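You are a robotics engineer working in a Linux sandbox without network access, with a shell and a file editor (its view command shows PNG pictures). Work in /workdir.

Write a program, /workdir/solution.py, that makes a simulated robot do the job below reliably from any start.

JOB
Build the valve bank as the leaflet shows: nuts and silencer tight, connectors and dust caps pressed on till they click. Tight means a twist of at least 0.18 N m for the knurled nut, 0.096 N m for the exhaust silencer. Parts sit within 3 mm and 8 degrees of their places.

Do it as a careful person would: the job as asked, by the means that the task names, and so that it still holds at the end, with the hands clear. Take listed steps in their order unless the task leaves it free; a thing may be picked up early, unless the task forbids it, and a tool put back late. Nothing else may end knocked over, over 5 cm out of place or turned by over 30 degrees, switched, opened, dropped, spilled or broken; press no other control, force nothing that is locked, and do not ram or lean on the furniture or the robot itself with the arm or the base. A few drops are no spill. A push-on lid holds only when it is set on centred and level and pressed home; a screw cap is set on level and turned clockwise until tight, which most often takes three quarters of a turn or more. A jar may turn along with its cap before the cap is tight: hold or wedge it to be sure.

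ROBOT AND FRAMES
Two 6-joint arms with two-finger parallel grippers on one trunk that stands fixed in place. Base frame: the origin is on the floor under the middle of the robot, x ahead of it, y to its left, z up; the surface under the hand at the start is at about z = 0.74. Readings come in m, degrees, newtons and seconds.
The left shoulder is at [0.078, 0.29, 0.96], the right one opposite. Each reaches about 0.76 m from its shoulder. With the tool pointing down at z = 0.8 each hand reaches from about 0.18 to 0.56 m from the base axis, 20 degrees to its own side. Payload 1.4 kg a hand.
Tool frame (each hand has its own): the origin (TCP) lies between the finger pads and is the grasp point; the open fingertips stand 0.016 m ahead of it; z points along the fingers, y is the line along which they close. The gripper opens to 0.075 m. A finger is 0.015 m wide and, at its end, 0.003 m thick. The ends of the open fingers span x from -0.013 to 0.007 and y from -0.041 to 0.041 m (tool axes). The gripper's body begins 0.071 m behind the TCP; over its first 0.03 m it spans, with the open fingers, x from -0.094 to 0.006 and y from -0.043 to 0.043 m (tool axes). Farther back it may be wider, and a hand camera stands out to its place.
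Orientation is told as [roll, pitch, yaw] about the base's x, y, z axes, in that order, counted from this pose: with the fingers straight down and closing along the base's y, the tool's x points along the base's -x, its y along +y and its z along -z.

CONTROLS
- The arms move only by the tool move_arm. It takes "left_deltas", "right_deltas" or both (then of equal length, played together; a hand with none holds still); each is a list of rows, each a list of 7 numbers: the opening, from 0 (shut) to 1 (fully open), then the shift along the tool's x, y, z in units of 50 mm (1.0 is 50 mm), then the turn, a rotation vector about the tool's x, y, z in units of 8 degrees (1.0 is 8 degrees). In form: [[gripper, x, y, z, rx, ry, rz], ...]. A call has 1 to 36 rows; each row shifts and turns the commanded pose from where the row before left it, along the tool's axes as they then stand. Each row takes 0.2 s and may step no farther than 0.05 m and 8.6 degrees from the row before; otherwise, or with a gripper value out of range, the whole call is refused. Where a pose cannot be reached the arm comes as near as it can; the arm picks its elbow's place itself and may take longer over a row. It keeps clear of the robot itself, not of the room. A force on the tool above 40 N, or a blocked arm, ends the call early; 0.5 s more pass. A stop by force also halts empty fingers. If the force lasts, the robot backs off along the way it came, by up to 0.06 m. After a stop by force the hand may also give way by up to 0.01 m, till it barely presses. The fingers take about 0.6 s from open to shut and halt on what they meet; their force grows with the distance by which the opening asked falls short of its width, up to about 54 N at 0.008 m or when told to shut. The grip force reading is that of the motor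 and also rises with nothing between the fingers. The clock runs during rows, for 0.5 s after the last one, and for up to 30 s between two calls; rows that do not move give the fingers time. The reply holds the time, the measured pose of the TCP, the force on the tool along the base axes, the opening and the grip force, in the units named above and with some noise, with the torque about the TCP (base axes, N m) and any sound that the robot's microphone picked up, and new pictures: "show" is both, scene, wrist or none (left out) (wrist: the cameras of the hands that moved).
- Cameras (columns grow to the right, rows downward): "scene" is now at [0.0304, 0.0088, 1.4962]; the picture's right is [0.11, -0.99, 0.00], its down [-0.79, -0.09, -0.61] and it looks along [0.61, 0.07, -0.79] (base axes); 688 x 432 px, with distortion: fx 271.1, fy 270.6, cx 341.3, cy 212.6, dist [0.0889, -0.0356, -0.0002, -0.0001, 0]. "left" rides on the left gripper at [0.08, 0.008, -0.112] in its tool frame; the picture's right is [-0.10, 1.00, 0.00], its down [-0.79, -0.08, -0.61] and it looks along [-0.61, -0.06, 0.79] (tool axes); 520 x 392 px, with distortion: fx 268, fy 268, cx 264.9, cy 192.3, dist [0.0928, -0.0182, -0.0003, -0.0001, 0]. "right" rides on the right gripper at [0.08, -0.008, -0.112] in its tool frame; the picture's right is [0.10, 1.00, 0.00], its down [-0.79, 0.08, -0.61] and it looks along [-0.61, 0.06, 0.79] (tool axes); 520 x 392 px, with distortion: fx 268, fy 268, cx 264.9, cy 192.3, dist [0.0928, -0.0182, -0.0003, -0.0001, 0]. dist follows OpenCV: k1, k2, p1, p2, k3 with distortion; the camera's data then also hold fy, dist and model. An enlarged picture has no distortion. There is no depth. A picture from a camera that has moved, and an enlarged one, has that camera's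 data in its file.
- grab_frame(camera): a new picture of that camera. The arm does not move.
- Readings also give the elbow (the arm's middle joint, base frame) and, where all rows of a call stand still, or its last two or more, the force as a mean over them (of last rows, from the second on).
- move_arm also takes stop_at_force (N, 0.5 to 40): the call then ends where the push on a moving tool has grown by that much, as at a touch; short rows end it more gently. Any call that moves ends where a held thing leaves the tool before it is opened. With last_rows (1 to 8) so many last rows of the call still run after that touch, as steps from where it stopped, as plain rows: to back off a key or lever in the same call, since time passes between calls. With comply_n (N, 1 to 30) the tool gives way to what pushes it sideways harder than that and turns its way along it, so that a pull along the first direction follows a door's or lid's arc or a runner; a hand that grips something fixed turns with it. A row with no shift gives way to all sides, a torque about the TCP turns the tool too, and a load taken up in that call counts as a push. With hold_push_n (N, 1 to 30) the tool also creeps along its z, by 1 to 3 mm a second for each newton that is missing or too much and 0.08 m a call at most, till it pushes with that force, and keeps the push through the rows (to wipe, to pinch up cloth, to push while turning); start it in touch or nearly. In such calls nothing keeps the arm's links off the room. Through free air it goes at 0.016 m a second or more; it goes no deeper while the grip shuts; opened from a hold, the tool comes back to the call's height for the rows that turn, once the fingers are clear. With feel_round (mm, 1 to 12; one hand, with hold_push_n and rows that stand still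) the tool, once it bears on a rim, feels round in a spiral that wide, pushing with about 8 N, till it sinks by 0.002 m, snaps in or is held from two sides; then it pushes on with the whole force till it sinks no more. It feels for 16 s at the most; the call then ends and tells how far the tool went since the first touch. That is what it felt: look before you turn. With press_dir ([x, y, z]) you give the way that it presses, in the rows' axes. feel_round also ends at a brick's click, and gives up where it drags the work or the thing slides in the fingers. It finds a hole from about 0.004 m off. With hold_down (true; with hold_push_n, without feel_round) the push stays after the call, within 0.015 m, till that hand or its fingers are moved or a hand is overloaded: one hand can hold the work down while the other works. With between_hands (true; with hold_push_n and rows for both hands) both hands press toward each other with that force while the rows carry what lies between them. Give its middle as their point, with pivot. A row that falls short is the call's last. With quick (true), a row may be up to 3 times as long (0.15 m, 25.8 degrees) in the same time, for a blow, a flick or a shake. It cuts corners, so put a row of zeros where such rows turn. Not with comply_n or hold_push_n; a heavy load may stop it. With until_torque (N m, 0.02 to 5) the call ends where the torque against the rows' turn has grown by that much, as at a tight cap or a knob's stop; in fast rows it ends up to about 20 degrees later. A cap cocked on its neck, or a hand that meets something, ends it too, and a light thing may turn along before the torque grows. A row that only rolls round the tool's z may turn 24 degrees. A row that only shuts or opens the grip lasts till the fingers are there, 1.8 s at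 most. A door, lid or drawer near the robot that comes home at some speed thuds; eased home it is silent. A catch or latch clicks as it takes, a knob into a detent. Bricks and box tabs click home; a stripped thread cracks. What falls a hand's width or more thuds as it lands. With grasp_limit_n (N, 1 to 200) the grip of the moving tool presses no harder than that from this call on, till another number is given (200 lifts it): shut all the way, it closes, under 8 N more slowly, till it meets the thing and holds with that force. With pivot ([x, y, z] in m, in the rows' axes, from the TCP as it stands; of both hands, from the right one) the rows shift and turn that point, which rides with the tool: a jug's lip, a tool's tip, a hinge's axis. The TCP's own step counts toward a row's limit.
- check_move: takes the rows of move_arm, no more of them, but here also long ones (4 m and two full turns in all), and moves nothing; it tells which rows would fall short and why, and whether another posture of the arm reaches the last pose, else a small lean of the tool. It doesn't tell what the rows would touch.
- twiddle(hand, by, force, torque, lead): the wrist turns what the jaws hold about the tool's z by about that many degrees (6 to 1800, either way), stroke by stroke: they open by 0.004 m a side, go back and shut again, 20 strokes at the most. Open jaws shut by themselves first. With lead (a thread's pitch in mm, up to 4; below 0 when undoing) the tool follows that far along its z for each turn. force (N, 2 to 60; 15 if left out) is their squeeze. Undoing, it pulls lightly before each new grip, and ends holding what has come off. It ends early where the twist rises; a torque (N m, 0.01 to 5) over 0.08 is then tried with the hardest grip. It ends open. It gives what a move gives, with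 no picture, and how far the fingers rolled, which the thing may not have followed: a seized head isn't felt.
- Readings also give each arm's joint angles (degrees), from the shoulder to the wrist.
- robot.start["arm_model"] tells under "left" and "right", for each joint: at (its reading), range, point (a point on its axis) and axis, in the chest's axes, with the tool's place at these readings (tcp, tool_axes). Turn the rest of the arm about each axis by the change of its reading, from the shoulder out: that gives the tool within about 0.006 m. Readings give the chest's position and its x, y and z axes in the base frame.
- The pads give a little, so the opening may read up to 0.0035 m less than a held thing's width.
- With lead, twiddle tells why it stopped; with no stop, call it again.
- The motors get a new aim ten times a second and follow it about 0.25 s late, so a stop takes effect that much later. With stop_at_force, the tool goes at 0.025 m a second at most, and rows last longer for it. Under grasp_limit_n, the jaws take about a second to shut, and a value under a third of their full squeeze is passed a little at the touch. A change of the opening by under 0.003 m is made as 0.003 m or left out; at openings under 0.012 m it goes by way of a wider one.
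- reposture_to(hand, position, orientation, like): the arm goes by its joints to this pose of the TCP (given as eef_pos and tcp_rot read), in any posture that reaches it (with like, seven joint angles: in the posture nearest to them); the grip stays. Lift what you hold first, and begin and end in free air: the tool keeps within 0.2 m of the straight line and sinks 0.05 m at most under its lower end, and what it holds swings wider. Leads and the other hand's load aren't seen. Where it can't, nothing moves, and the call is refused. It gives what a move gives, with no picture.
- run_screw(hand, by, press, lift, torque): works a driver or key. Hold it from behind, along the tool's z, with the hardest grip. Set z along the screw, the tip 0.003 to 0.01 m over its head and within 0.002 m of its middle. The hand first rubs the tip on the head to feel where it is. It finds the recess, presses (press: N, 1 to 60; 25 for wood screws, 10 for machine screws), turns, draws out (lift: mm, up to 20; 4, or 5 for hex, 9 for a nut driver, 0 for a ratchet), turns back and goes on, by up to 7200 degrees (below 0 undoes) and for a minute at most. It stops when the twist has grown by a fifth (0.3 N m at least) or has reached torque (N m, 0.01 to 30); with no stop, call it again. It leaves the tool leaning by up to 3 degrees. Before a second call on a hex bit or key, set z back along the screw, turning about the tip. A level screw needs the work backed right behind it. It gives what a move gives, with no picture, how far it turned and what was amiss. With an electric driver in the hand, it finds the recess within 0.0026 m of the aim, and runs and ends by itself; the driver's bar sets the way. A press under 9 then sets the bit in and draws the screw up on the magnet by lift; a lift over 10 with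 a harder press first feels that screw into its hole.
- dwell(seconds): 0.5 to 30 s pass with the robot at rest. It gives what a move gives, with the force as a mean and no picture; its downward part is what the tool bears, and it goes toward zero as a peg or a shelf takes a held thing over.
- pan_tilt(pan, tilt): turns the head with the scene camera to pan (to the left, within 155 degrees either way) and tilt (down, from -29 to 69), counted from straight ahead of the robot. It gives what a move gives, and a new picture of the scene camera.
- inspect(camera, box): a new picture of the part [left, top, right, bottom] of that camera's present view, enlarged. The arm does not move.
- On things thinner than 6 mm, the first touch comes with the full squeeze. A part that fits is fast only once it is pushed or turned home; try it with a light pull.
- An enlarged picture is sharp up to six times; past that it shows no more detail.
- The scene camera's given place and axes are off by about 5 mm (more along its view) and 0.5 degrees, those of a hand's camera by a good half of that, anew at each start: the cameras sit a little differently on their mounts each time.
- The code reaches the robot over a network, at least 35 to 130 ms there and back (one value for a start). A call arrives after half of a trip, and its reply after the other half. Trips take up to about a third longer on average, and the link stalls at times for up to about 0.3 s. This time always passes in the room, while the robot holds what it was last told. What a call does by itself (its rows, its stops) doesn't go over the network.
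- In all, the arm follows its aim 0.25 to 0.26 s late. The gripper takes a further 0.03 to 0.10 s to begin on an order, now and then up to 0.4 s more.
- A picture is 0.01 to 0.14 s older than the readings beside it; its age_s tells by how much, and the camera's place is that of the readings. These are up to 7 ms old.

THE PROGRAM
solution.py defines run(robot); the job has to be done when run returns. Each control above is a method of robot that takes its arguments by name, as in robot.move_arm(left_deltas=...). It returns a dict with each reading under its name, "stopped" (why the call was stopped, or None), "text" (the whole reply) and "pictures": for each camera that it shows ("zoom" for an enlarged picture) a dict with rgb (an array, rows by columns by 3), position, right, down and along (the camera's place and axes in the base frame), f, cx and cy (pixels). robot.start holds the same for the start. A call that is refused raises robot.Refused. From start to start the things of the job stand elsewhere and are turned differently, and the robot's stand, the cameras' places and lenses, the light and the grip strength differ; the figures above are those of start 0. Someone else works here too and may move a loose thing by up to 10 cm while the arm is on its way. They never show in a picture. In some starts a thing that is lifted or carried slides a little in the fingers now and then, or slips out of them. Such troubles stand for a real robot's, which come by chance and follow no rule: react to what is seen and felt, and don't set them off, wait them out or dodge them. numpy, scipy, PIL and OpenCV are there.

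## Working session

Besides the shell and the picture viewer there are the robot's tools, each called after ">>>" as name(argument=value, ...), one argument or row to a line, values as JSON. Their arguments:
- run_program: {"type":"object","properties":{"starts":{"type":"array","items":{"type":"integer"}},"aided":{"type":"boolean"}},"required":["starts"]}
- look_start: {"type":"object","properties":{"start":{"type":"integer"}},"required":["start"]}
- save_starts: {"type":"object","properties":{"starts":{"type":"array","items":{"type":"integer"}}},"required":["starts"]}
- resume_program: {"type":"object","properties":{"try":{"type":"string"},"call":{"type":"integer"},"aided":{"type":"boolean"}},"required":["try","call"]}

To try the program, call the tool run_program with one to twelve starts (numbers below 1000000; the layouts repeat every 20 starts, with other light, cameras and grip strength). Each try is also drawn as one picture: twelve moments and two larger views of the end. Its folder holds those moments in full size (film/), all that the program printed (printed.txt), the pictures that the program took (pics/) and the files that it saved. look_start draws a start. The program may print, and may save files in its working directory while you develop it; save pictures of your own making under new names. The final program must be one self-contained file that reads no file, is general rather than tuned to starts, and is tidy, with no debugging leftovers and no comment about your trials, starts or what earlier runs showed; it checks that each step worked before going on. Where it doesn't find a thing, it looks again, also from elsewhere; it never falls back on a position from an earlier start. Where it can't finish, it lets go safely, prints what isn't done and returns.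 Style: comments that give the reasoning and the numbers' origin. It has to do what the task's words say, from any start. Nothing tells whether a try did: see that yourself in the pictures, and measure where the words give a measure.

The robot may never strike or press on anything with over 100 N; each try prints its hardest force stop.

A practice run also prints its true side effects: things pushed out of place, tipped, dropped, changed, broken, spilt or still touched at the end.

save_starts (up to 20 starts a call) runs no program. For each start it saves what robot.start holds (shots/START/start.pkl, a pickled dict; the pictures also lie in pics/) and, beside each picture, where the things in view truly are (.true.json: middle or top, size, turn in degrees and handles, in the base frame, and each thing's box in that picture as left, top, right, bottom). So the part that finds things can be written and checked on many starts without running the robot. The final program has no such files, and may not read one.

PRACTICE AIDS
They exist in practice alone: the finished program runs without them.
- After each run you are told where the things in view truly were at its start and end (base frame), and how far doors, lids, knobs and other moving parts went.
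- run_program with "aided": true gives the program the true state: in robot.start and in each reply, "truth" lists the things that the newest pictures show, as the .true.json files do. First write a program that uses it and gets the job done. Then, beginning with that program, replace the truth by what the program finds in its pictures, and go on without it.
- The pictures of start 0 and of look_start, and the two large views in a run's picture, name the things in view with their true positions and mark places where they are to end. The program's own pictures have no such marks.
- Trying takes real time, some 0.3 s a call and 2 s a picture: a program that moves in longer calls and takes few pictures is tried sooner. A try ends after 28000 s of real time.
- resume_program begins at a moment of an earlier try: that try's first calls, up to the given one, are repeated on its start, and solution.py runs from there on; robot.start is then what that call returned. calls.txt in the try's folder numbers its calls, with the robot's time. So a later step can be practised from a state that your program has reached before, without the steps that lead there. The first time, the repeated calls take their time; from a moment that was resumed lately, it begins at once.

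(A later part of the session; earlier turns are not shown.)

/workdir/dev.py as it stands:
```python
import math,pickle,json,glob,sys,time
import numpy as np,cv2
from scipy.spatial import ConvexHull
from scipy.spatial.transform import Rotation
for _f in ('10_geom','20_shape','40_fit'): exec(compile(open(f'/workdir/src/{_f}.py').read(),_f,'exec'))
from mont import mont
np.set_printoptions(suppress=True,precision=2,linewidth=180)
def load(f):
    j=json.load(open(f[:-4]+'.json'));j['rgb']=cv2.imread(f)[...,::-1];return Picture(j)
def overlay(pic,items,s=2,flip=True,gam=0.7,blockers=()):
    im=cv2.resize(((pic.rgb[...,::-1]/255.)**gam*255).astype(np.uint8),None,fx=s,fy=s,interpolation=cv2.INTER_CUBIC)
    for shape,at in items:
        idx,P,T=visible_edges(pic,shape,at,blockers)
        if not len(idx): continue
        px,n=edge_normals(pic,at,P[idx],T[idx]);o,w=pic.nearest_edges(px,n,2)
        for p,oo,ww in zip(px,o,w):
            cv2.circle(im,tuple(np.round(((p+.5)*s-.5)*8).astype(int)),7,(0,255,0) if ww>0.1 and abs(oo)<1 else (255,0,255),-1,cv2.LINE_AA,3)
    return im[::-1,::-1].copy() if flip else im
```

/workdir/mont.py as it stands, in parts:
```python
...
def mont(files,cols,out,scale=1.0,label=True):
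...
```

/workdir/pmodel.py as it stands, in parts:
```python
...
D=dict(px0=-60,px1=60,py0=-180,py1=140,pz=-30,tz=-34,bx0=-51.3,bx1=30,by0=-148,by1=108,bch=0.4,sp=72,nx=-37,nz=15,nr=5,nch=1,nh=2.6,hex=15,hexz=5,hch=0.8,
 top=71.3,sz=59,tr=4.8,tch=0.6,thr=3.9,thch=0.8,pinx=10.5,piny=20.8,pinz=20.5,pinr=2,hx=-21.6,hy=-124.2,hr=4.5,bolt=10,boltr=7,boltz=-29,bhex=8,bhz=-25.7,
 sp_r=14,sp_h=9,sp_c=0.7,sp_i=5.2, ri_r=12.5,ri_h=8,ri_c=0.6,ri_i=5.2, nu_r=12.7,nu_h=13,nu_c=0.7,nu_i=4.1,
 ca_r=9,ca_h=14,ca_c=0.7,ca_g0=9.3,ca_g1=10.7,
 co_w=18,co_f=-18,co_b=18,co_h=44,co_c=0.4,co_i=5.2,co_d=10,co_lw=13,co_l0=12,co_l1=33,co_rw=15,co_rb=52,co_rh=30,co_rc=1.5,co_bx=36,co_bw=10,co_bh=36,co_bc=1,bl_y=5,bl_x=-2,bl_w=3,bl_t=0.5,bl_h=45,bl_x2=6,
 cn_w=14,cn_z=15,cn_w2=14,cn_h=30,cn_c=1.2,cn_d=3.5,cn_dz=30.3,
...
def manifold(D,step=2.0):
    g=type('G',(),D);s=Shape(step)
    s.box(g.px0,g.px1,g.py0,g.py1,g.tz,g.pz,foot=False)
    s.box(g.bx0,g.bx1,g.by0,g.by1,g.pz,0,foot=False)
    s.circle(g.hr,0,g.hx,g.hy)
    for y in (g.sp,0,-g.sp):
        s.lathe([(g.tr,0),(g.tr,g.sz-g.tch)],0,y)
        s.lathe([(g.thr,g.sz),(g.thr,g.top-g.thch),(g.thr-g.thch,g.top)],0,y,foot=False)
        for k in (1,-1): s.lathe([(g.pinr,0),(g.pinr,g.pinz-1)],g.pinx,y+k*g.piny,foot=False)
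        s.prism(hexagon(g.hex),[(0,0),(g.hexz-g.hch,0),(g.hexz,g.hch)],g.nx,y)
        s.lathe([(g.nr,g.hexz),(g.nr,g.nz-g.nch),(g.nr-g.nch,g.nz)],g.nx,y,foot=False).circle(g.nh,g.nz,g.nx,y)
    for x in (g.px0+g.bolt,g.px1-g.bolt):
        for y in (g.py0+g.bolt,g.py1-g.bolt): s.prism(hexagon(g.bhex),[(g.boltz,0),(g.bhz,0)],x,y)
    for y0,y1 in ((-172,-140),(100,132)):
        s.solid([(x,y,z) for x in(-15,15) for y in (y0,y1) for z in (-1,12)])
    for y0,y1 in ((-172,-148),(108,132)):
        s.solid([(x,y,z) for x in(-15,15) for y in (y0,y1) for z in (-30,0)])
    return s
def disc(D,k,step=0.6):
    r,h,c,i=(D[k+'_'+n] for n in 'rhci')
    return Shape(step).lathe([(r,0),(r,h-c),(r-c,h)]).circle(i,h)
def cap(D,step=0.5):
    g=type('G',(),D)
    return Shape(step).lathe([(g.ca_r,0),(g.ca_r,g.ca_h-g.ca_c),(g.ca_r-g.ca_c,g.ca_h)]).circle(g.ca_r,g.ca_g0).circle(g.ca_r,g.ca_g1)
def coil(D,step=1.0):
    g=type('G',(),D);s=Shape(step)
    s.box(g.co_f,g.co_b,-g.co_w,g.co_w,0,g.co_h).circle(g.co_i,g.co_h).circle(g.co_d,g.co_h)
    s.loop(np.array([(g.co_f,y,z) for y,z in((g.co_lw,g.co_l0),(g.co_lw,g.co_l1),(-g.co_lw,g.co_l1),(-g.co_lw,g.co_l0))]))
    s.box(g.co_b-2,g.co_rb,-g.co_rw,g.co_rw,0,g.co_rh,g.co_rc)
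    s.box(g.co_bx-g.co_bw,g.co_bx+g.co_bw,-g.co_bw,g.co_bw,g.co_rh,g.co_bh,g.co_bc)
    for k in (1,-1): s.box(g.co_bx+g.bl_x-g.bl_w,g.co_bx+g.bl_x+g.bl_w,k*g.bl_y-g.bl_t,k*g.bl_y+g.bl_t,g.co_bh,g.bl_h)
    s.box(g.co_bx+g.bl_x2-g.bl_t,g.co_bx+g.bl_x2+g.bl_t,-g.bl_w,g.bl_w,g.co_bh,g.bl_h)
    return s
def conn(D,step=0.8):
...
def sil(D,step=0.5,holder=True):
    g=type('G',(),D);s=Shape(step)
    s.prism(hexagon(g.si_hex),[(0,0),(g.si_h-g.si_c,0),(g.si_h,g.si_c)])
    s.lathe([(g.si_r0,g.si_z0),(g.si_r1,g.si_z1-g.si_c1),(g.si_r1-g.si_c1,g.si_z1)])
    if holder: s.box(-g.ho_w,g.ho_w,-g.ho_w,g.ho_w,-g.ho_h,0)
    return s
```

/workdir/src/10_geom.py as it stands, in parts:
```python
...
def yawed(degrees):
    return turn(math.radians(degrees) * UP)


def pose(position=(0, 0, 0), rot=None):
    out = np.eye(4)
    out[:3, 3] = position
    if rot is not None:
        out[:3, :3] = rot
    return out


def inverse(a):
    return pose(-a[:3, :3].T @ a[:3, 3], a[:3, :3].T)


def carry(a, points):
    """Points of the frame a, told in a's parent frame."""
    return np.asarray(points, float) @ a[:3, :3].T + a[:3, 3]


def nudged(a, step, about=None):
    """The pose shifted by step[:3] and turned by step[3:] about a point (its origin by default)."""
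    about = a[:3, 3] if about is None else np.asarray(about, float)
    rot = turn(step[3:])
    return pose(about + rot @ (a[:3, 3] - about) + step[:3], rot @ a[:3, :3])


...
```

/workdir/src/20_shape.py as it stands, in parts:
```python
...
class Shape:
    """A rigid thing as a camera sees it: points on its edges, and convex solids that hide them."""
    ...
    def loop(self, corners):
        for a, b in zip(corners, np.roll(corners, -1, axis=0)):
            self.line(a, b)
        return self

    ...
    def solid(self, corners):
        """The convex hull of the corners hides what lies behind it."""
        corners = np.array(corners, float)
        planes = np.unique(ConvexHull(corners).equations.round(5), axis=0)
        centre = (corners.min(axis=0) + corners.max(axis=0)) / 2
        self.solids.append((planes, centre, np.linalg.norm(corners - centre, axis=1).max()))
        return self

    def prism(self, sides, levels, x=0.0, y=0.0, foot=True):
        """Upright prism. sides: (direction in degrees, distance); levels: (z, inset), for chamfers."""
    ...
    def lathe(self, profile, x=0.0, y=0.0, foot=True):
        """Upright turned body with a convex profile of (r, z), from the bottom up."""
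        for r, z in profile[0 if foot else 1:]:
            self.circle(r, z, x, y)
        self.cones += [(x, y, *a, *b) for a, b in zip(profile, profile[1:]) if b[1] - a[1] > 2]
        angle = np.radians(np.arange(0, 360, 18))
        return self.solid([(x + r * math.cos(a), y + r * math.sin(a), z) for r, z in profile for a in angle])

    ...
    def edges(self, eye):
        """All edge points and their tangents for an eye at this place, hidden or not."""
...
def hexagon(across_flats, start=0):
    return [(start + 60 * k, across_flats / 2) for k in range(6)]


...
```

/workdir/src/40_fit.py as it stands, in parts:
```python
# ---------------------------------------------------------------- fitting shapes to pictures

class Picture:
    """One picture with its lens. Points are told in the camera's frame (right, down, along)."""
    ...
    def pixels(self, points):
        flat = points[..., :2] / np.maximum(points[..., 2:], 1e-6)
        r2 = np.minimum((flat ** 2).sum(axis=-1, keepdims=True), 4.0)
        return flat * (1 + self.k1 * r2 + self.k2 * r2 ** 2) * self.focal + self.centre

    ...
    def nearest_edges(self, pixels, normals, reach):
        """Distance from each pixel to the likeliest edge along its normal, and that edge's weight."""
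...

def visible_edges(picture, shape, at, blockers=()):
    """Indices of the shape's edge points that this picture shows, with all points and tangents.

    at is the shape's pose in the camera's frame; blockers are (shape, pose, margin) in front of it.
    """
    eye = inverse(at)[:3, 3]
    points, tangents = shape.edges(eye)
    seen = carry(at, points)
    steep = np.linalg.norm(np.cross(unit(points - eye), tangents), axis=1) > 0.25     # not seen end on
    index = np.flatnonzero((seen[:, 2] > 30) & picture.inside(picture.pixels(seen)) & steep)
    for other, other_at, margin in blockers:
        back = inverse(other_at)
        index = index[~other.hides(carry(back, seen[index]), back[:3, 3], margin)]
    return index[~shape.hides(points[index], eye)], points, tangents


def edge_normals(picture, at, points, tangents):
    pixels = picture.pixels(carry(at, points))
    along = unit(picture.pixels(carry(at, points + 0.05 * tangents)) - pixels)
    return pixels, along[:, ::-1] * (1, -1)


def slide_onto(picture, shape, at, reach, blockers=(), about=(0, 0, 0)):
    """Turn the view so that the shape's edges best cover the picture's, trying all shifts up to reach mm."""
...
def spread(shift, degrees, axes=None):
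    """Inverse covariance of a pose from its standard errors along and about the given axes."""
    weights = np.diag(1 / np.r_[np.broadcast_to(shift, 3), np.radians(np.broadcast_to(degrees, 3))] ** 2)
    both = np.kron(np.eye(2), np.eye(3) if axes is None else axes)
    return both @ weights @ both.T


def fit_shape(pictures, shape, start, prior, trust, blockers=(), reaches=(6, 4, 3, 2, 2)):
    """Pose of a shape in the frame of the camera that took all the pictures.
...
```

View /workdir/tmp/a.png

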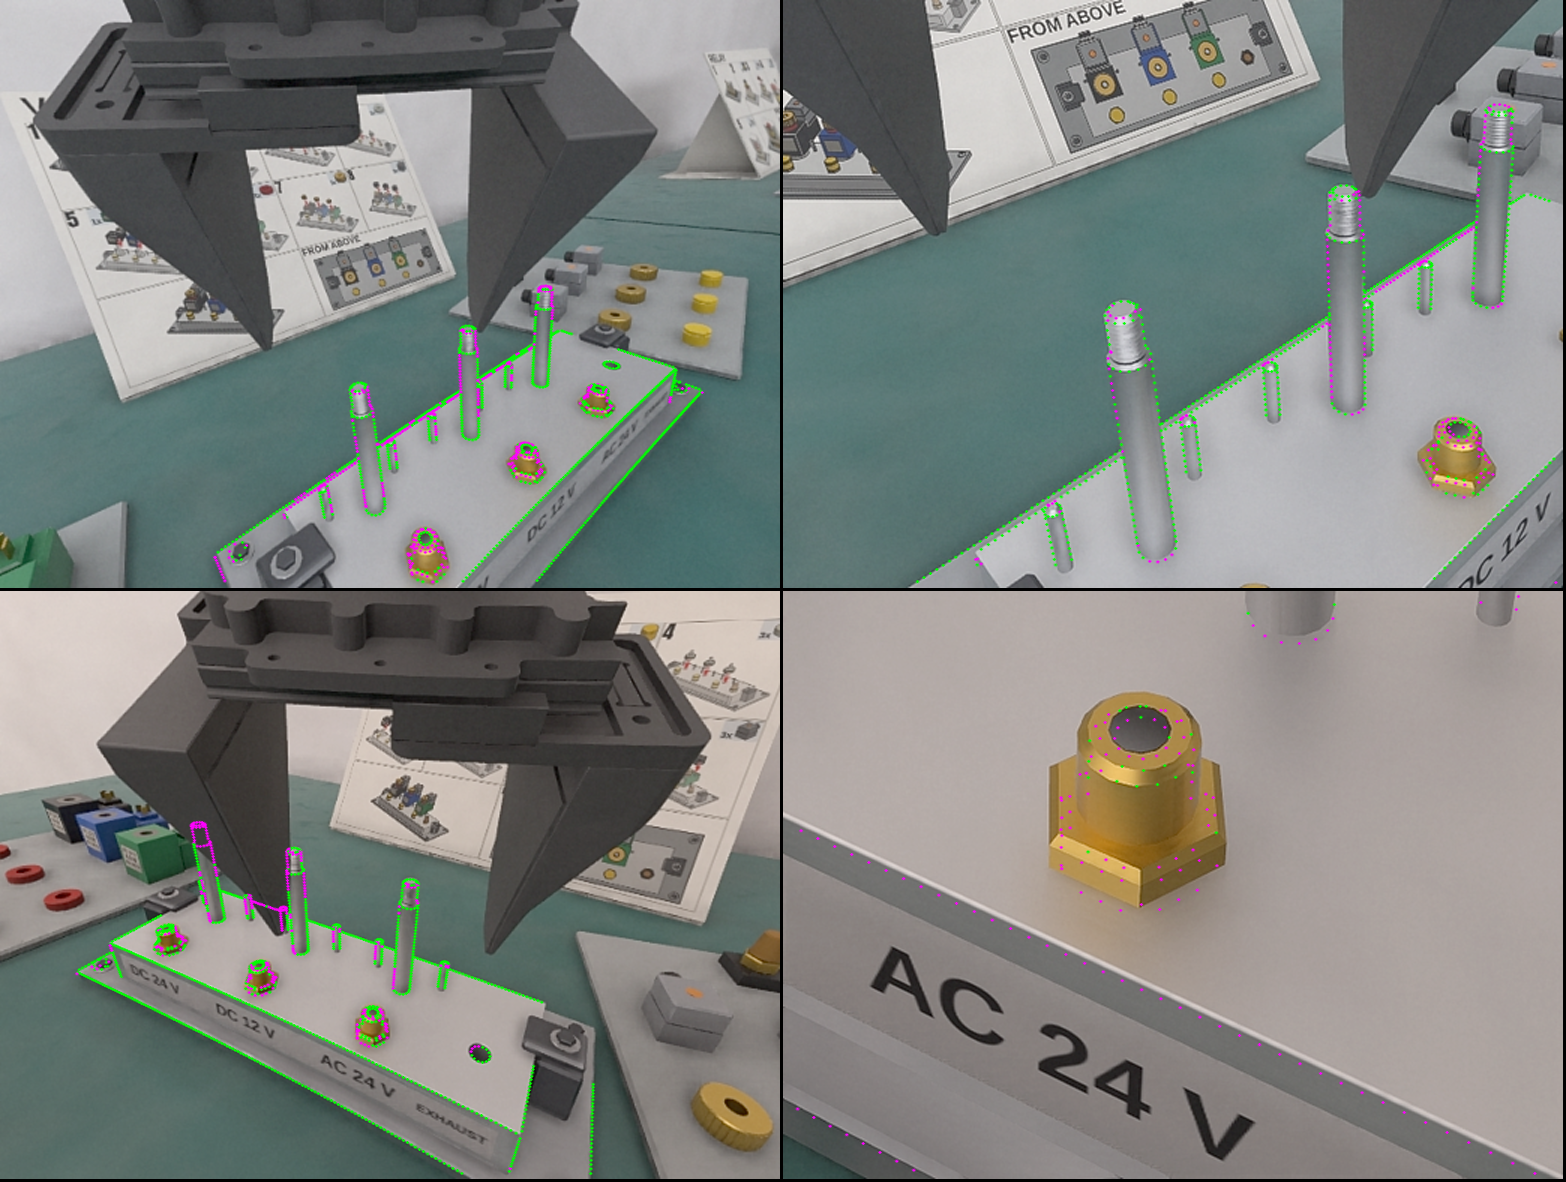

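```bash
cd /workdir; cat > ba.py <<'E'
from pmodel import *
def ba(build,D,keys,views,reaches=(6,4,3,3,2,2),dprior=1.0,verbose=True):
    """views: dicts pics, at, [blockers], [prior, trust], [arg]; refines D[keys] and poses"""
    D0=dict(D)
    for reach in reaches:
        n=len(keys);H=np.eye(n)/dprior**2;b=np.array([D0[k]-D[k] for k in keys])/dprior**2;st=[];cache={}
        for v in views:
            arg=v.get('arg',())
            if arg not in cache: cache[arg]=(build(D,*arg),[build({**D,k:D[k]+1e-4},*arg) for k in keys])
            S,Sk=cache[arg];at=v['at'];eye=inverse(at)[:3,3]
            P0,_=S.edges(eye);dP=[]
            for s in Sk:
                Pk=s.edges(eye)[0];dP.append((Pk-P0)/1e-4 if Pk.shape==P0.shape else 0*P0)
            dP=np.stack(dP,-1)
            tr=v.get('trust',spread(30,10));A=tr.copy();a=tr@gap(at,v.get('prior',at));B=np.zeros((6,n));fo=to=0
            for pic in v['pics']:
                idx,P,T=visible_edges(pic,S,at,v.get('blockers',()))
                if not len(idx): continue
                px,nn=edge_normals(pic,at,P[idx],T[idx]);e,w=pic.nearest_edges(px,nn,reach)
                seen=carry(at,P[idx]);sl=np.stack([((pic.pixels(seen+0.01*x)-px)*nn).sum(1)/0.01 for x in np.eye(3)],1)
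                Jp=np.c_[sl,np.cross(seen-at[:3,3],sl)];Jd=np.einsum('ni,nik->nk',sl@at[:3,:3],dP[idx])
                var=0.3**2+(0.04*pic.focal[0]/seen[:,2])**2
                if 'dist' in v or pic.k1: var=var*3
                fo+=((w>.1)&(abs(e)<1)).sum();to+=len(e)
                w=w/(1+e**2/(var+(reach/2.5)**2))**2/var/8
                A+=Jp.T@(w[:,None]*Jp);a+=Jp.T@(w*e);B+=Jp.T@(w[:,None]*Jd);H+=Jd.T@(w[:,None]*Jd);b+=Jd.T@(w*e)
            Ai=np.linalg.inv(A);H-=B.T@Ai@B;b-=B.T@Ai@a;st.append((Ai,a,B));v['share']=fo/max(to,1)
        d=np.linalg.solve(H,b)
        for k,x in zip(keys,d): D[k]=float(D[k]+x)
        for v,(Ai,a,B) in zip(views,st): v['at']=nudged(v['at'],Ai@(a-B@d))
    sd=np.sqrt(np.diag(np.linalg.inv(H)))
    if verbose: print(' '.join(f'{k}={D[k]:.2f}'+(f'(±{s:.2f})' if s>0.05 else '') for k,s in zip(keys,sd)));print('share',np.array([v['share'] for v in views]))
def saveD(): json.dump(D,open('dims.json','w'))
import os
if os.path.exists('dims.json'): D.update(json.load(open('dims.json')))
def logpics(f):
    L=pickle.load(open(f,'rb'));return L,lambda i:Picture(list(L[i][-1]['pictures'].values())[0])
E
cat > t5.py <<'E'
from ba import *
D.update(hex=16,nr=5.6,nz=15.5,tr=4.5,thr=3.8)
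M=manifold(D);W=pose([490,-10,774]);views=[]
L,P=logpics('runs/006_start2/log.pkl');L5,P5=logpics('runs/005_start2/log.pkl')
sets=[[P(i),P(i+1)] for i in (20,22,24,26,57,59,61)]+[[P5(i),P5(i+1)] for i in (0,4,6,8,10)]+[[load(f'runs/003_start2/pics/00{i}_zoom.png') for i in (7,8)]]
for ps in sets:
    p=ps[0];at=inverse(p.camera)@W
    a=slide_onto(p,M,at,30)
    f=fit_shape([p],M,a,at,spread(10,4),reaches=(10,10,8,6,4,3,2))
    views.append(dict(pics=ps,at=f.at))
keys='px0 px1 py0 py1 pz bx0 bx1 by0 by1 nx nz nr nch nh hex hexz hch top sz tr thr thch pinx piny pinz pinr hx hy hr bolt bhex bhz'.split()
ba(manifold,D,keys,views,(8,8,6,6,5,5,4,4,3,3,3,2,2,2))
saveD();pickle.dump(views,open('tmp/mviews.pkl','wb'))
M=manifold(D,1.0)
mont([overlay(views[i]['pics'][1],[(M,views[i]['at'])],1.5) for i in (5,4,9,11)],2,'tmp/a.png')
E
time python3 t5.py
```

```text
px0=-60.30(±0.08) px1=59.58(±0.15) py0=-179.39(±0.08) py1=139.28(±0.07) pz=-30.72(±0.12) bx0=-52.29 bx1=29.55(±0.07) by0=-147.75(±0.05) by1=107.81(±0.07) nx=-36.87 nz=13.71(±0.06) nr=5.95 nch=1.02 nh=2.82 hex=16.89 hexz=4.56(±0.06) hch=0.89 top=70.79(±0.06) sz=58.61(±0.06) tr=4.96 thr=4.06 thch=1.14 pinx=9.96 piny=20.80 pinz=19.90(±0.06) pinr=2.02 hx=-22.34(±0.08) hy=-123.78(±0.07) hr=5.28 bolt=10.61(±0.07) bhex=7.88(±0.14) bhz=-26.61(±0.19)
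share [0.84 0.9  0.51 0.85 0.82 0.78 0.76 0.84 0.83 0.8  0.86 0.9  0.93]
real	0m17.245s
user	0m23.899s
sys	0m0.497s
```

View /workdir/tmp/a.png

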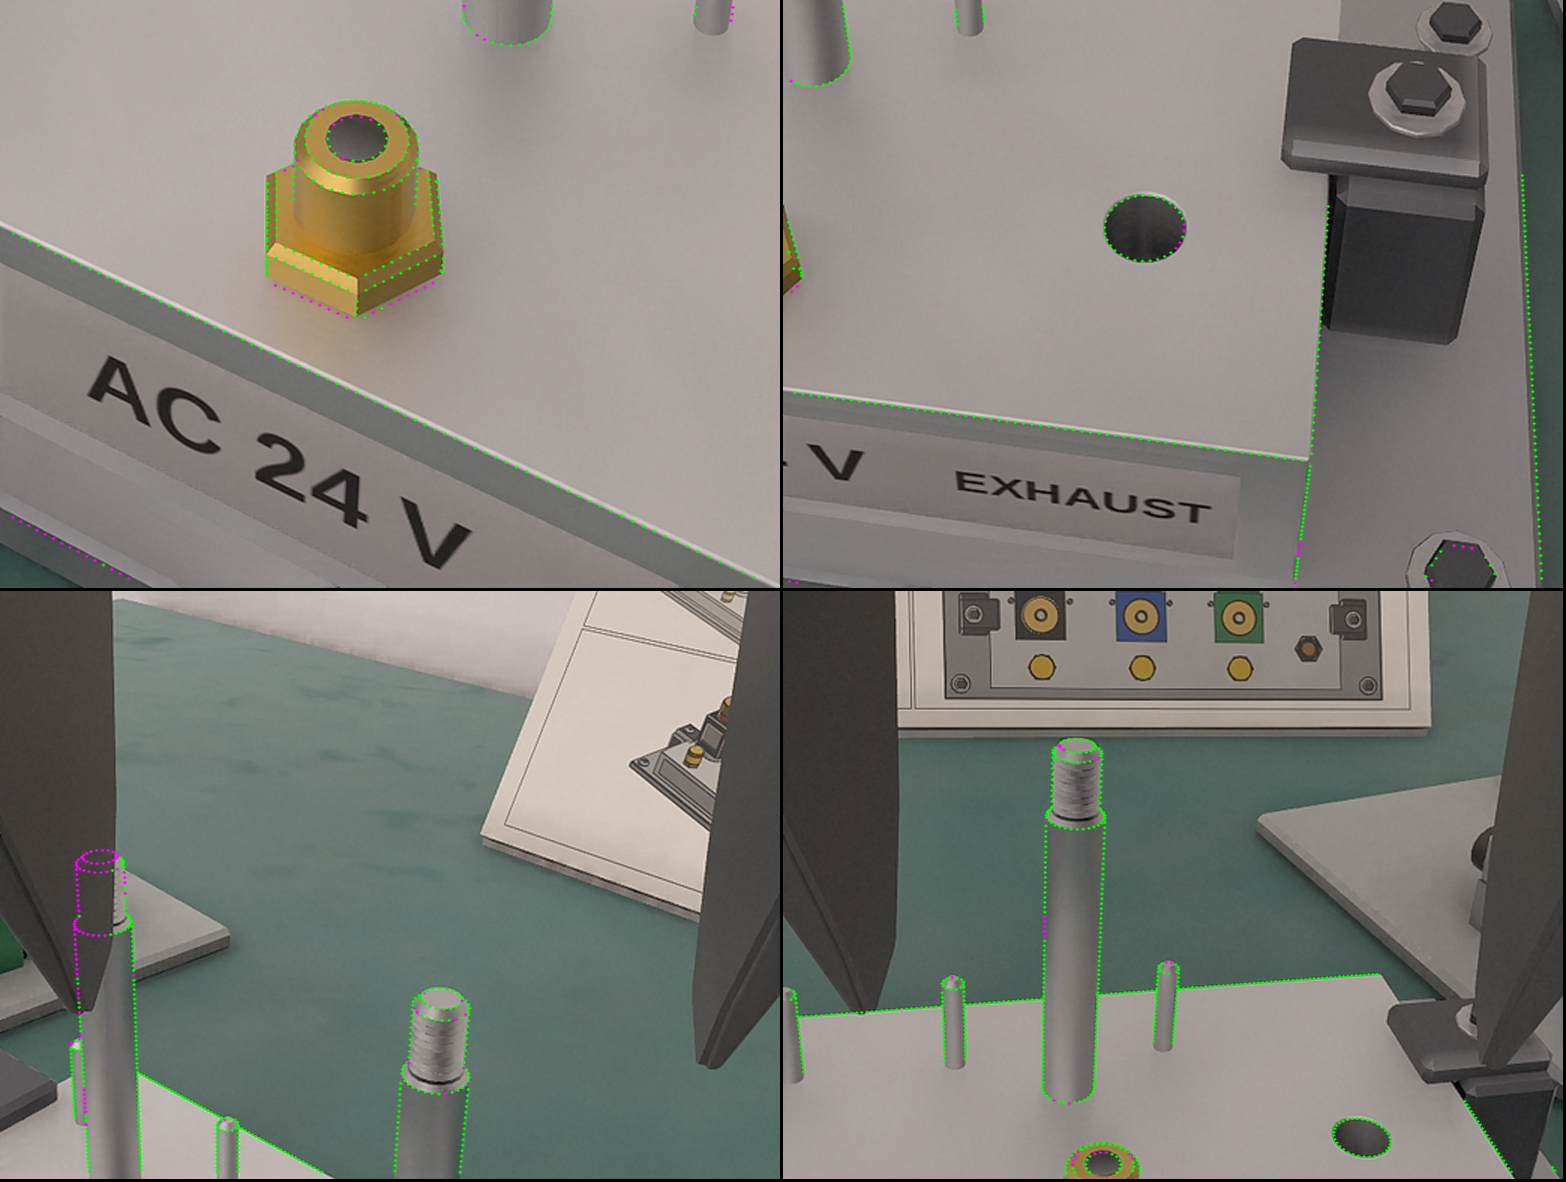

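```bash
cd /workdir; python3 - <<'E'
s=open('pmodel.py').read()
s=s.replace("""    s.box(g.bx0,g.bx1,g.by0,g.by1,g.pz,0,foot=False)
""","""    s.loop(np.array([(g.bx0,g.by0,g.bfz),(g.bx0,g.by1,g.bfz),(g.bx1,g.by1,0),(g.bx1,g.by0,0)]))
    s.solid([(x,y,z) for y in (g.by0,g.by1) for x,z in ((g.bx0,g.bfz),(g.bx1,0),(g.bx0,g.pz),(g.bx1,g.pz))])
""")
s=s.replace("""    for y0,y1 in ((-172,-140),(100,132)):
        s.solid([(x,y,z) for x in(-15,15) for y in (y0,y1) for z in (-1,12)])
    for y0,y1 in ((-172,-148),(108,132)):
        s.solid([(x,y,z) for x in(-15,15) for y in (y0,y1) for z in (-30,0)])
""","""    for k in (1,-1):
        y0,y1=sorted((-20+k*g.cl_i,-20+k*g.cl_o))
        s.prism([(0,g.cl_x),(90,y1),(180,g.cl_x),(270,-y0)],[(0,g.cl_c),(g.cl_c,0),(g.cl_h-g.cl_c,0),(g.cl_h,g.cl_c)],g.cl_x0,foot=False)
        s.solid([(x+g.cl_x0,-20+k*y,z) for x in(-13,13) for y in (128,150) for z in (-31,0)])
        s.prism(hexagon(g.bhex),[(g.cl_h+1,0),(g.cl_h+4.5,0)],g.cl_x0,-20+k*g.cl_b,foot=False)
""")
s=s.replace("D=dict(","D=dict(bfz=-0.5,cl_i=121,cl_o=149,cl_x=13,cl_x0=0,cl_c=1.5,cl_h=6,cl_b=139,")
open('pmodel.py','w').write(s)
E
cat > t6.py <<'E'
from ba import *
views=pickle.load(open('tmp/mviews.pkl','rb'));views.pop(2)
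ba(manifold,D,'cl_i cl_o cl_x cl_x0 cl_h cl_b'.split(),views,(12,10,8,6,5,4),dprior=3)
keys='bfz cl_i cl_o cl_x cl_x0 cl_c cl_h cl_b px0 px1 py0 py1 pz bx0 bx1 by0 by1 nx nz nr nch nh hex hexz hch top sz tr thr thch pinx piny pinz pinr hx hy hr bolt bhex bhz'.split()
ba(manifold,D,keys,views,(6,6,5,5,4,4,3,3,3,2,2,2))
saveD();pickle.dump(views,open('tmp/mviews2.pkl','wb'))
M=manifold(D,1.0)
ims=[overlay(views[i]['pics'][1],[(M,views[i]['at'])],1) for i in (4,3)]
L,P=logpics('runs/006_start2/log.pkl')
PV={}
for name,build,X,yaw,idx,keys in (('spacer',lambda D:disc(D,'sp'),[432,301,748],0,(1,7,13),'sp_h sp_c sp_i'),('ring',lambda D:disc(D,'ri'),[492,292,748],0,(3,9,15),'ri_h ri_c ri_i'),
  ('nut',lambda D:disc(D,'nu'),[537,-316,748],0,(36,44,52),'nu_r nu_c nu_i'),('cap',cap,[479,-330,748],0,(34,42,50),'ca_h ca_c ca_g0 ca_g1'),
  ('conn',conn,[596,-302.5,748],13,(38,46,54),'cn_z cn_w2 cn_h cn_c cn_d cn_dz'),
  ('sil',sil,[655,-289,758],13,(40,48,56),'si_hex si_h si_c si_r0 si_z0 si_r1 si_z1 si_c1 ho_h'),
  ('coil',coil,[566,282.5,748],-8,(5,11,17,19),'co_f co_b co_h co_i co_d co_lw co_l0 co_l1 co_rw co_rb co_rh co_rc co_bx co_bw co_bh co_bc bl_y bl_x bl_w bl_h bl_x2')):
    vs=[];S=build(D)
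    for i in idx:
        p=P(i);XX=np.array(X,float)+([-10,-71,0] if i==19 else 0);at=inverse(p.camera)@pose(XX,yawed(yaw))
        a=slide_onto(p,S,at,22)
        tr=spread(10,4)
        f=fit_shape([p],S,a,at,tr,reaches=(16,16,12,10,8,6,4))
        vs.append(dict(pics=[p],at=f.at,prior=at,trust=tr))
    print(name);ba(build,D,keys.split(),vs,(14,14,12,10,8,8,6,6,4,4,3,3,2,2),dprior=2);PV[name]=vs
    S=build(D);ims+=[overlay(v['pics'][0],[(S,v['at'])],1) for v in (vs[1:2] if name not in('coil','sil','conn') else vs[1:3])]
pickle.dump(PV,open('tmp/pviews.pkl','wb'));json.dump(D,open('tmp/dims2.json','w'))
mont(ims,3,'tmp/a.png')
E
time python3 t6.py
```

```text
cl_i=121.04 cl_o=149.53 cl_x=12.63 cl_x0=0.86(±0.06) cl_h=3.55(±0.06) cl_b=139.36(±0.07)
share [0.83 0.87 0.83 0.77 0.75 0.73 0.8  0.82 0.78 0.83 0.85 0.9 ]
bfz=-0.66(±0.10) cl_i=121.14 cl_o=149.60 cl_x=12.51 cl_x0=1.55(±0.06) cl_c=1.32 cl_h=2.67(±0.07) cl_b=139.63(±0.09) px0=-60.21(±0.08) px1=59.81(±0.15) py0=-179.32(±0.07) py1=139.35(±0.07) pz=-30.96(±0.12) bx0=-51.99(±0.06) bx1=29.50(±0.06) by0=-147.95 by1=107.92(±0.06) nx=-36.85 nz=13.50(±0.07) nr=5.96 nch=1.02 nh=2.84 hex=16.92 hexz=4.38(±0.07) hch=0.90 top=70.62(±0.06) sz=58.45(±0.07) tr=4.97 thr=4.06 thch=1.14 pinx=9.99 piny=20.80 pinz=19.77(±0.06) pinr=2.02 hx=-22.43(±0.08) hy=-123.75(±0.08) hr=5.28(±0.05) bolt=10.61(±0.07) bhex=7.76(±0.10) bhz=-27.06(±0.19)
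share [0.82 0.87 0.83 0.78 0.77 0.77 0.81 0.81 0.78 0.82 0.83 0.9 ]
spacer
sp_h=8.45 sp_c=0.63 sp_i=5.29
share [0.92 0.93 0.92]
ring
ri_h=7.52 ri_c=0.62 ri_i=5.30
share [0.89 0.93 0.9 ]
nut
nu_r=13.48 nu_c=0.64 nu_i=4.45
share [0.84 0.84 0.81]
cap
ca_h=13.47 ca_c=0.72 ca_g0=9.34 ca_g1=10.59
share [0.95 0.91 0.9 ]
conn
cn_z=15.03 cn_w2=14.03 cn_h=30.08(±0.05) cn_c=1.20 cn_d=3.93 cn_dz=30.42(±0.06)
share [0.93 0.97 0.94]
sil
si_hex=17.00(±2.00) si_h=8.56 si_c=1.01 si_r0=7.97 si_z0=9.97 si_r1=6.19 si_z1=28.07 si_c1=1.02 ho_h=9.98
share [0.76 0.84 0.86]
coil
co_f=-18.38 co_b=17.51(±0.05) co_h=41.76(±0.09) co_i=5.16 co_d=10.44 co_lw=13.24 co_l0=10.13(±0.07) co_l1=30.39(±0.09) co_rw=16.09 co_rb=49.70(±0.12) co_rh=29.58(±0.08) co_rc=2.05 co_bx=36.92(±0.08) co_bw=9.10 co_bh=34.38(±0.08) co_bc=-0.01 bl_y=5.02 bl_x=-2.03(±0.06) bl_w=3.02 bl_h=43.59(±0.09) bl_x2=4.96(±0.07)
share [0.93 0.84 0.8  0.79]
real	0m24.380s
user	0m30.449s
sys	0m0.526s
```

View /workdir/tmp/a.png

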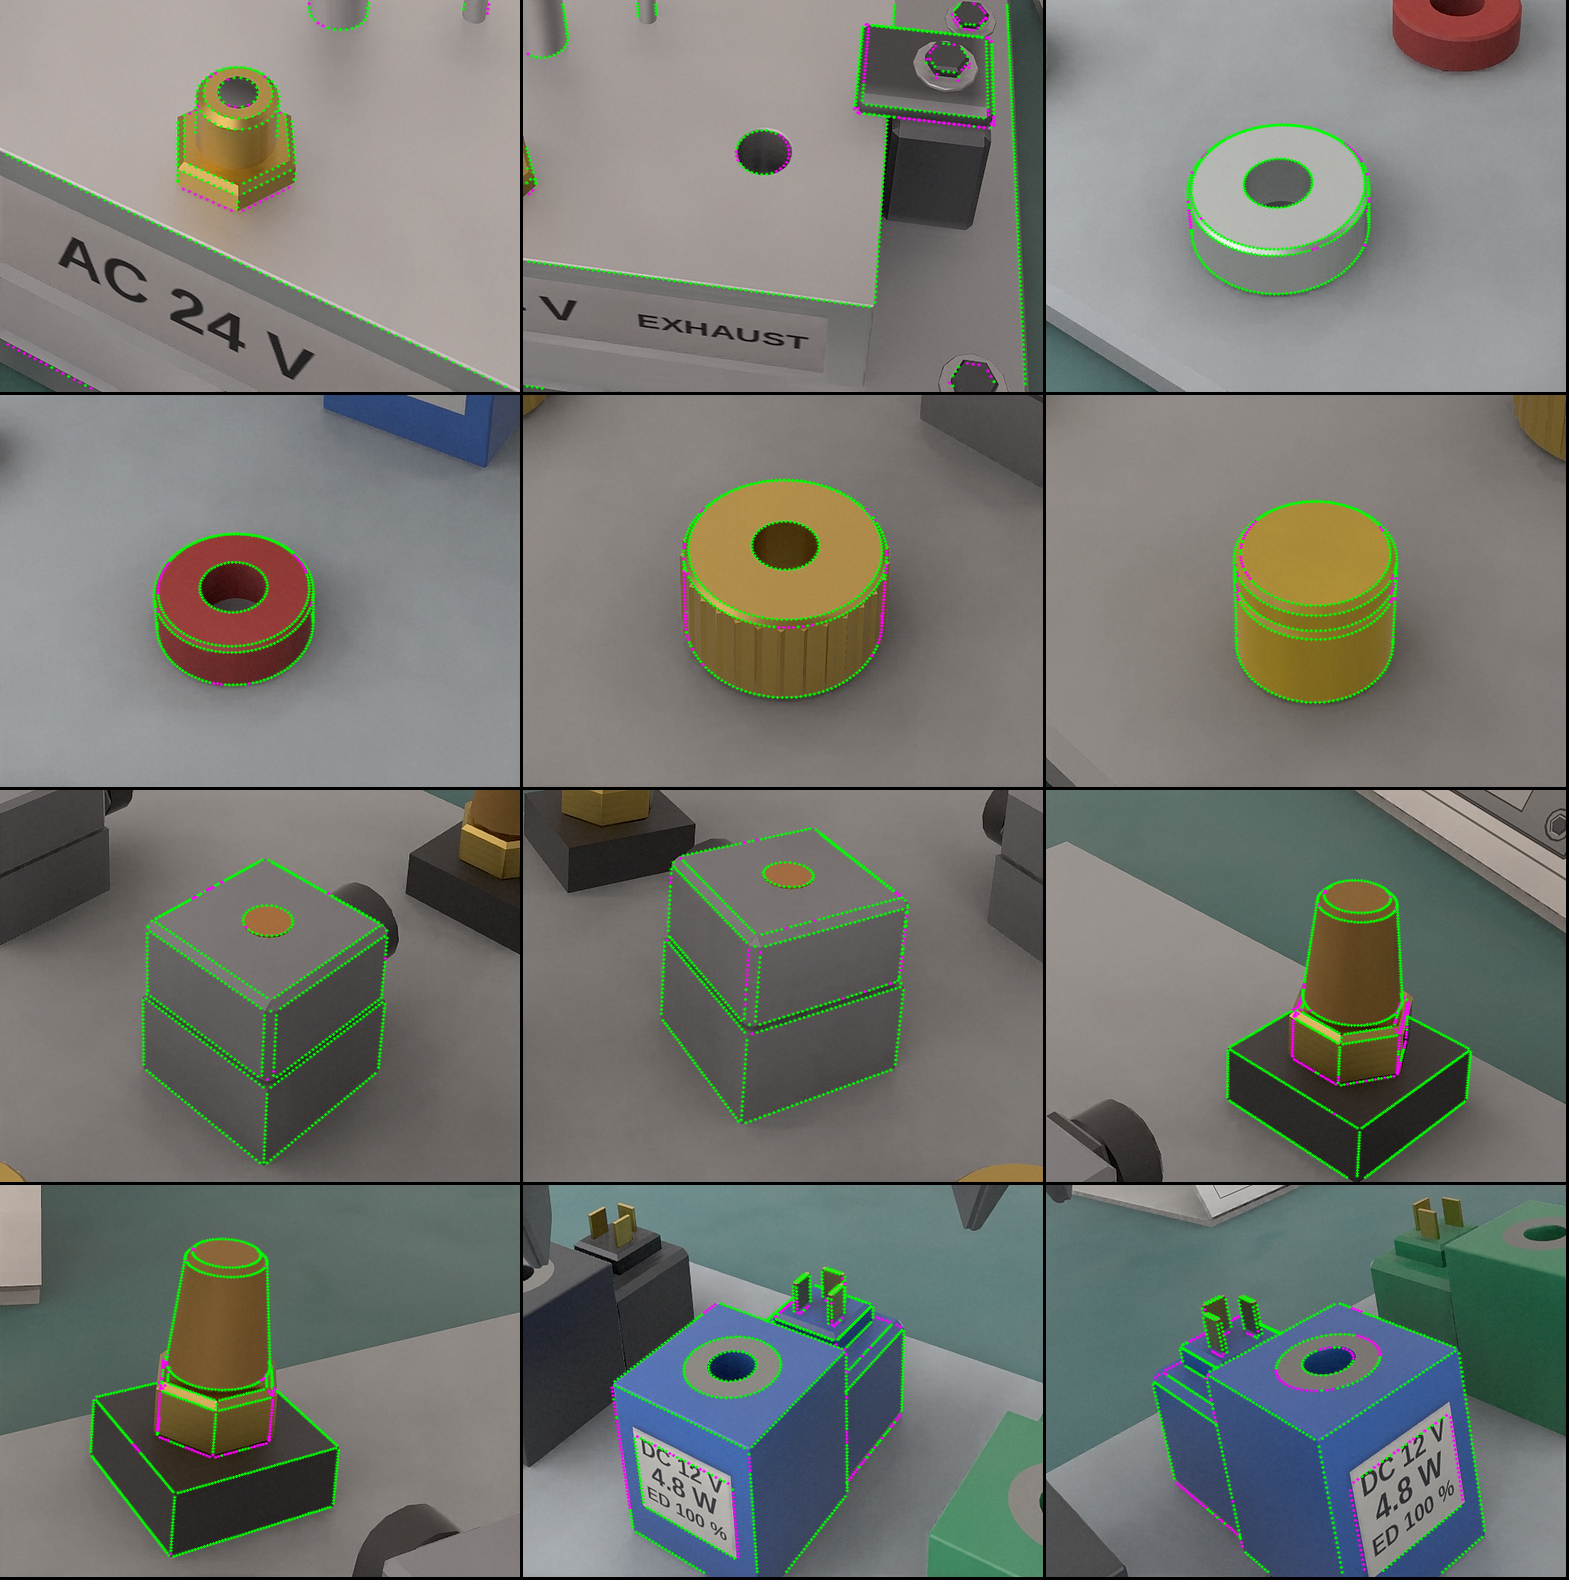

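```bash
cd /workdir; python3 - <<'E'
s=open('pmodel.py').read()
s=s.replace("[(0,0),(g.hexz-g.hch,0),(g.hexz,g.hch)],g.nx,y)","[(g.hex0,0),(g.hexz-g.hch,0),(g.hexz,g.hch)],g.nx,y)")
a=s.index("    for x in (g.px0+g.bolt");b=s.index("    return s\ndef disc")
s=s[:a]+"""    for k in (1,-1):
        s.solid([(x,-20+k*y,z) for x in(-15,15) for y in (120,151) for z in (-0.5,10)])
        s.solid([(x,-20+k*y,z) for x in(-15,15) for y in (127,151) for z in (-31,0)])
"""+s[b:]
s=s.replace("lathe([(r,0),(r,h-c),(r-c,h)])","lathe([(r-c,0),(r,c),(r,h-c),(r-c,h)])")
s=s.replace("lathe([(g.ca_r,0),(g.ca_r,g.ca_h-g.ca_c)","lathe([(g.ca_r-g.ca_c0,0),(g.ca_r,g.ca_c0),(g.ca_r,g.ca_h-g.ca_c)")
s=s.replace("hexagon(g.si_hex),[(0,0),","hexagon(g.si_hex),[(0,g.si_c),(g.si_c,0),")
s=s.replace("s.box(g.co_f,g.co_b,-g.co_w,g.co_w,0,g.co_h)","s.box(g.co_f,g.co_b,-g.co_w,g.co_w,g.co_0,g.co_h)")
s=s.replace("s.box(g.co_b-2,g.co_rb,-g.co_rw,g.co_rw,0,g.co_rh,g.co_rc)","s.box(g.co_b-2,g.co_rb,-g.co_rw,g.co_rw,g.co_r0,g.co_rh,g.co_rc)")
s=s.replace("D=dict(","D=dict(hex0=0.9,ca_c0=0.6,co_0=0,co_r0=0,")
s+='''
def mat(D,side,step=3.0):
    g=type('G',(),D);s=Shape(step)
    x0,x1,y=(g.ml_x0,g.ml_x1,g.ml_y) if side=='left' else (g.mr_x0,g.mr_x1,g.mr_y)
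    s.box(x0,x1,-y,y,-g.m_h,0,g.m_c,foot=False)
    for k in (1,0,-1):
        if side=='left':
            s.add(disc(D,'sp',2.5),pose([g.a_sp,k*g.sp,0])).add(disc(D,'ri',2.5),pose([0,k*g.sp,0])).add(coil(D,3),pose([g.a_co,k*g.sp,0]))
        else:
            s.add(cap(D,2.5),pose([g.a_ca,k*g.sp,0])).add(disc(D,'nu',2.5),pose([0,k*g.sp,0])).add(conn(D,3),pose([g.a_cn,k*g.sp,0]))
    if side=='right': s.add(sil(D,2.5),pose([g.a_si,g.a_siy,g.ho_h]))
    return s
D.update(a_sp=-60,a_co=75,a_ca=-60,a_cn=60,a_si=120,a_siy=0)
'''
open('pmodel.py','w').write(s)
E
cat > t7.py <<'E'
from ba import *
D.update(json.load(open('tmp/dims2.json')))
views=pickle.load(open('tmp/mviews2.pkl','rb'))
D.update(nz=14,hexz=5,top=71,sz=59,pinz=20.2)
keys='bfz hex0 px0 px1 py0 py1 pz bx0 bx1 by0 by1 nx nz nr nch nh hex hexz hch top sz tr thr thch pinx piny pinz pinr hx hy hr'.split()
ba(manifold,D,keys,views,(5,5,4,4,3,3,3,2,2,2))
pickle.dump(views,open('tmp/mviews2.pkl','wb'))
PV=pickle.load(open('tmp/pviews.pkl','rb'));ims=[]
D.update(sp_h=9,ri_h=8,ca_h=14,ca_g0=9.9,ca_g1=11.1,nu_r=13,nu_i=4.3,nu_h=13.1,si_hex=17.9,si_h=9,si_z0=10,co_l1=32,co_l0=10,co_lw=14,co_h=42,co_f=-18,co_b=18,co_bw=9.5,co_bc=1,co_bh=35,co_i=5.3,co_d=10.5,co_rh=30,bl_h=44,co_rb=52,co_r0=2)
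for name,build,keys in (('spacer',lambda D:disc(D,'sp'),'sp_h sp_c sp_i'),('ring',lambda D:disc(D,'ri'),'ri_h ri_c ri_i'),
  ('nut',lambda D:disc(D,'nu'),'nu_h nu_c nu_i'),('cap',cap,'ca_h ca_c ca_g0 ca_g1'),
  ('sil',sil,'si_hex si_h si_c si_r0 si_z0 si_r1 si_z1 si_c1 ho_h'),
  ('coil',coil,'co_f co_b co_h co_i co_d co_lw co_l0 co_l1 co_r0 co_rw co_rb co_rh co_rc co_bx co_bw co_bh co_bc bl_y bl_x bl_w bl_h bl_x2')):
    vs=PV[name]
    print(name);ba(build,D,keys.split(),vs,(8,8,6,6,5,5,4,4,3,3,2,2),dprior=2)
    S=build(D);ims+=[overlay(v['pics'][0],[(S,v['at'])],1) for v in ([] if name not in('coil','sil') else vs[1:2] if name=='sil' else vs[0:4])]
pickle.dump(PV,open('tmp/pviews.pkl','wb'));saveD()
p=load('runs/003_start2/pics/004_zoom.png');q=load('runs/003_start2/pics/001_zoom.png')
for pic,side,X,yaw in ((p,'right',[537,-316,748],13),(q,'left',[492,292,748],-8)):
    S=mat(D,side);at=inverse(pic.camera)@pose(X,yawed(yaw));a=slide_onto(pic,S,at,20);f=fit_shape([pic],S,a,at,spread(5,.5))
    ims.append(overlay(pic,[(S,f.at)],0.9,flip=False)[:392,50:570])
mont(ims,4,'tmp/a.png',0.8)
E
time python3 t7.py
```

```text
bfz=-0.31(±0.12) hex0=0.83(±0.10) px0=-60.27(±0.09) px1=59.64(±0.17) py0=-179.38(±0.08) py1=139.35(±0.08) pz=-30.78(±0.14) bx0=-52.07(±0.07) bx1=29.58(±0.07) by0=-148.00(±0.06) by1=107.96(±0.07) nx=-37.00 nz=13.91(±0.09) nr=5.95 nch=1.02 nh=2.84 hex=17.02 hexz=4.82(±0.09) hch=0.93 top=70.90(±0.08) sz=58.71(±0.08) tr=4.96 thr=4.06 thch=1.14 pinx=9.95 piny=20.80 pinz=19.97(±0.07) pinr=2.02 hx=-22.26(±0.08) hy=-123.86(±0.08) hr=5.29
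share [0.85 0.9  0.85 0.8  0.79 0.8  0.83 0.84 0.81 0.86 0.9  0.93]
spacer
sp_h=9.09 sp_c=0.63 sp_i=5.29
share [0.91 0.93 0.92]
ring
ri_h=8.21 ri_c=0.62 ri_i=5.30
share [0.88 0.92 0.89]
nut
nu_h=13.82 nu_c=-0.00 nu_i=4.50
share [0.84 0.87 0.88]
cap
ca_h=14.07 ca_c=0.72 ca_g0=9.95 ca_g1=11.20
share [0.94 0.89 0.9 ]
sil
si_hex=18.28 si_h=9.03 si_c=1.01 si_r0=7.97 si_z0=9.98 si_r1=6.19 si_z1=28.08 si_c1=1.02 ho_h=9.99
share [0.95 0.94 0.94]
coil
co_f=-18.20 co_b=17.68(±0.05) co_h=41.92(±0.08) co_i=5.22 co_d=10.50 co_lw=13.22 co_l0=10.07(±0.07) co_l1=32.53(±0.08) co_r0=1.71(±0.10) co_rw=16.15 co_rb=49.77(±0.13) co_rh=29.91(±0.08) co_rc=2.06 co_bx=36.99(±0.08) co_bw=9.12 co_bh=34.70(±0.08) co_bc=-0.01 bl_y=5.03 bl_x=-2.02(±0.06) bl_w=3.02 bl_h=43.93(±0.09) bl_x2=4.98(±0.07)
share [0.93 0.88 0.82 0.84]
real	0m14.012s
user	0m17.317s
sys	0m0.374s
```

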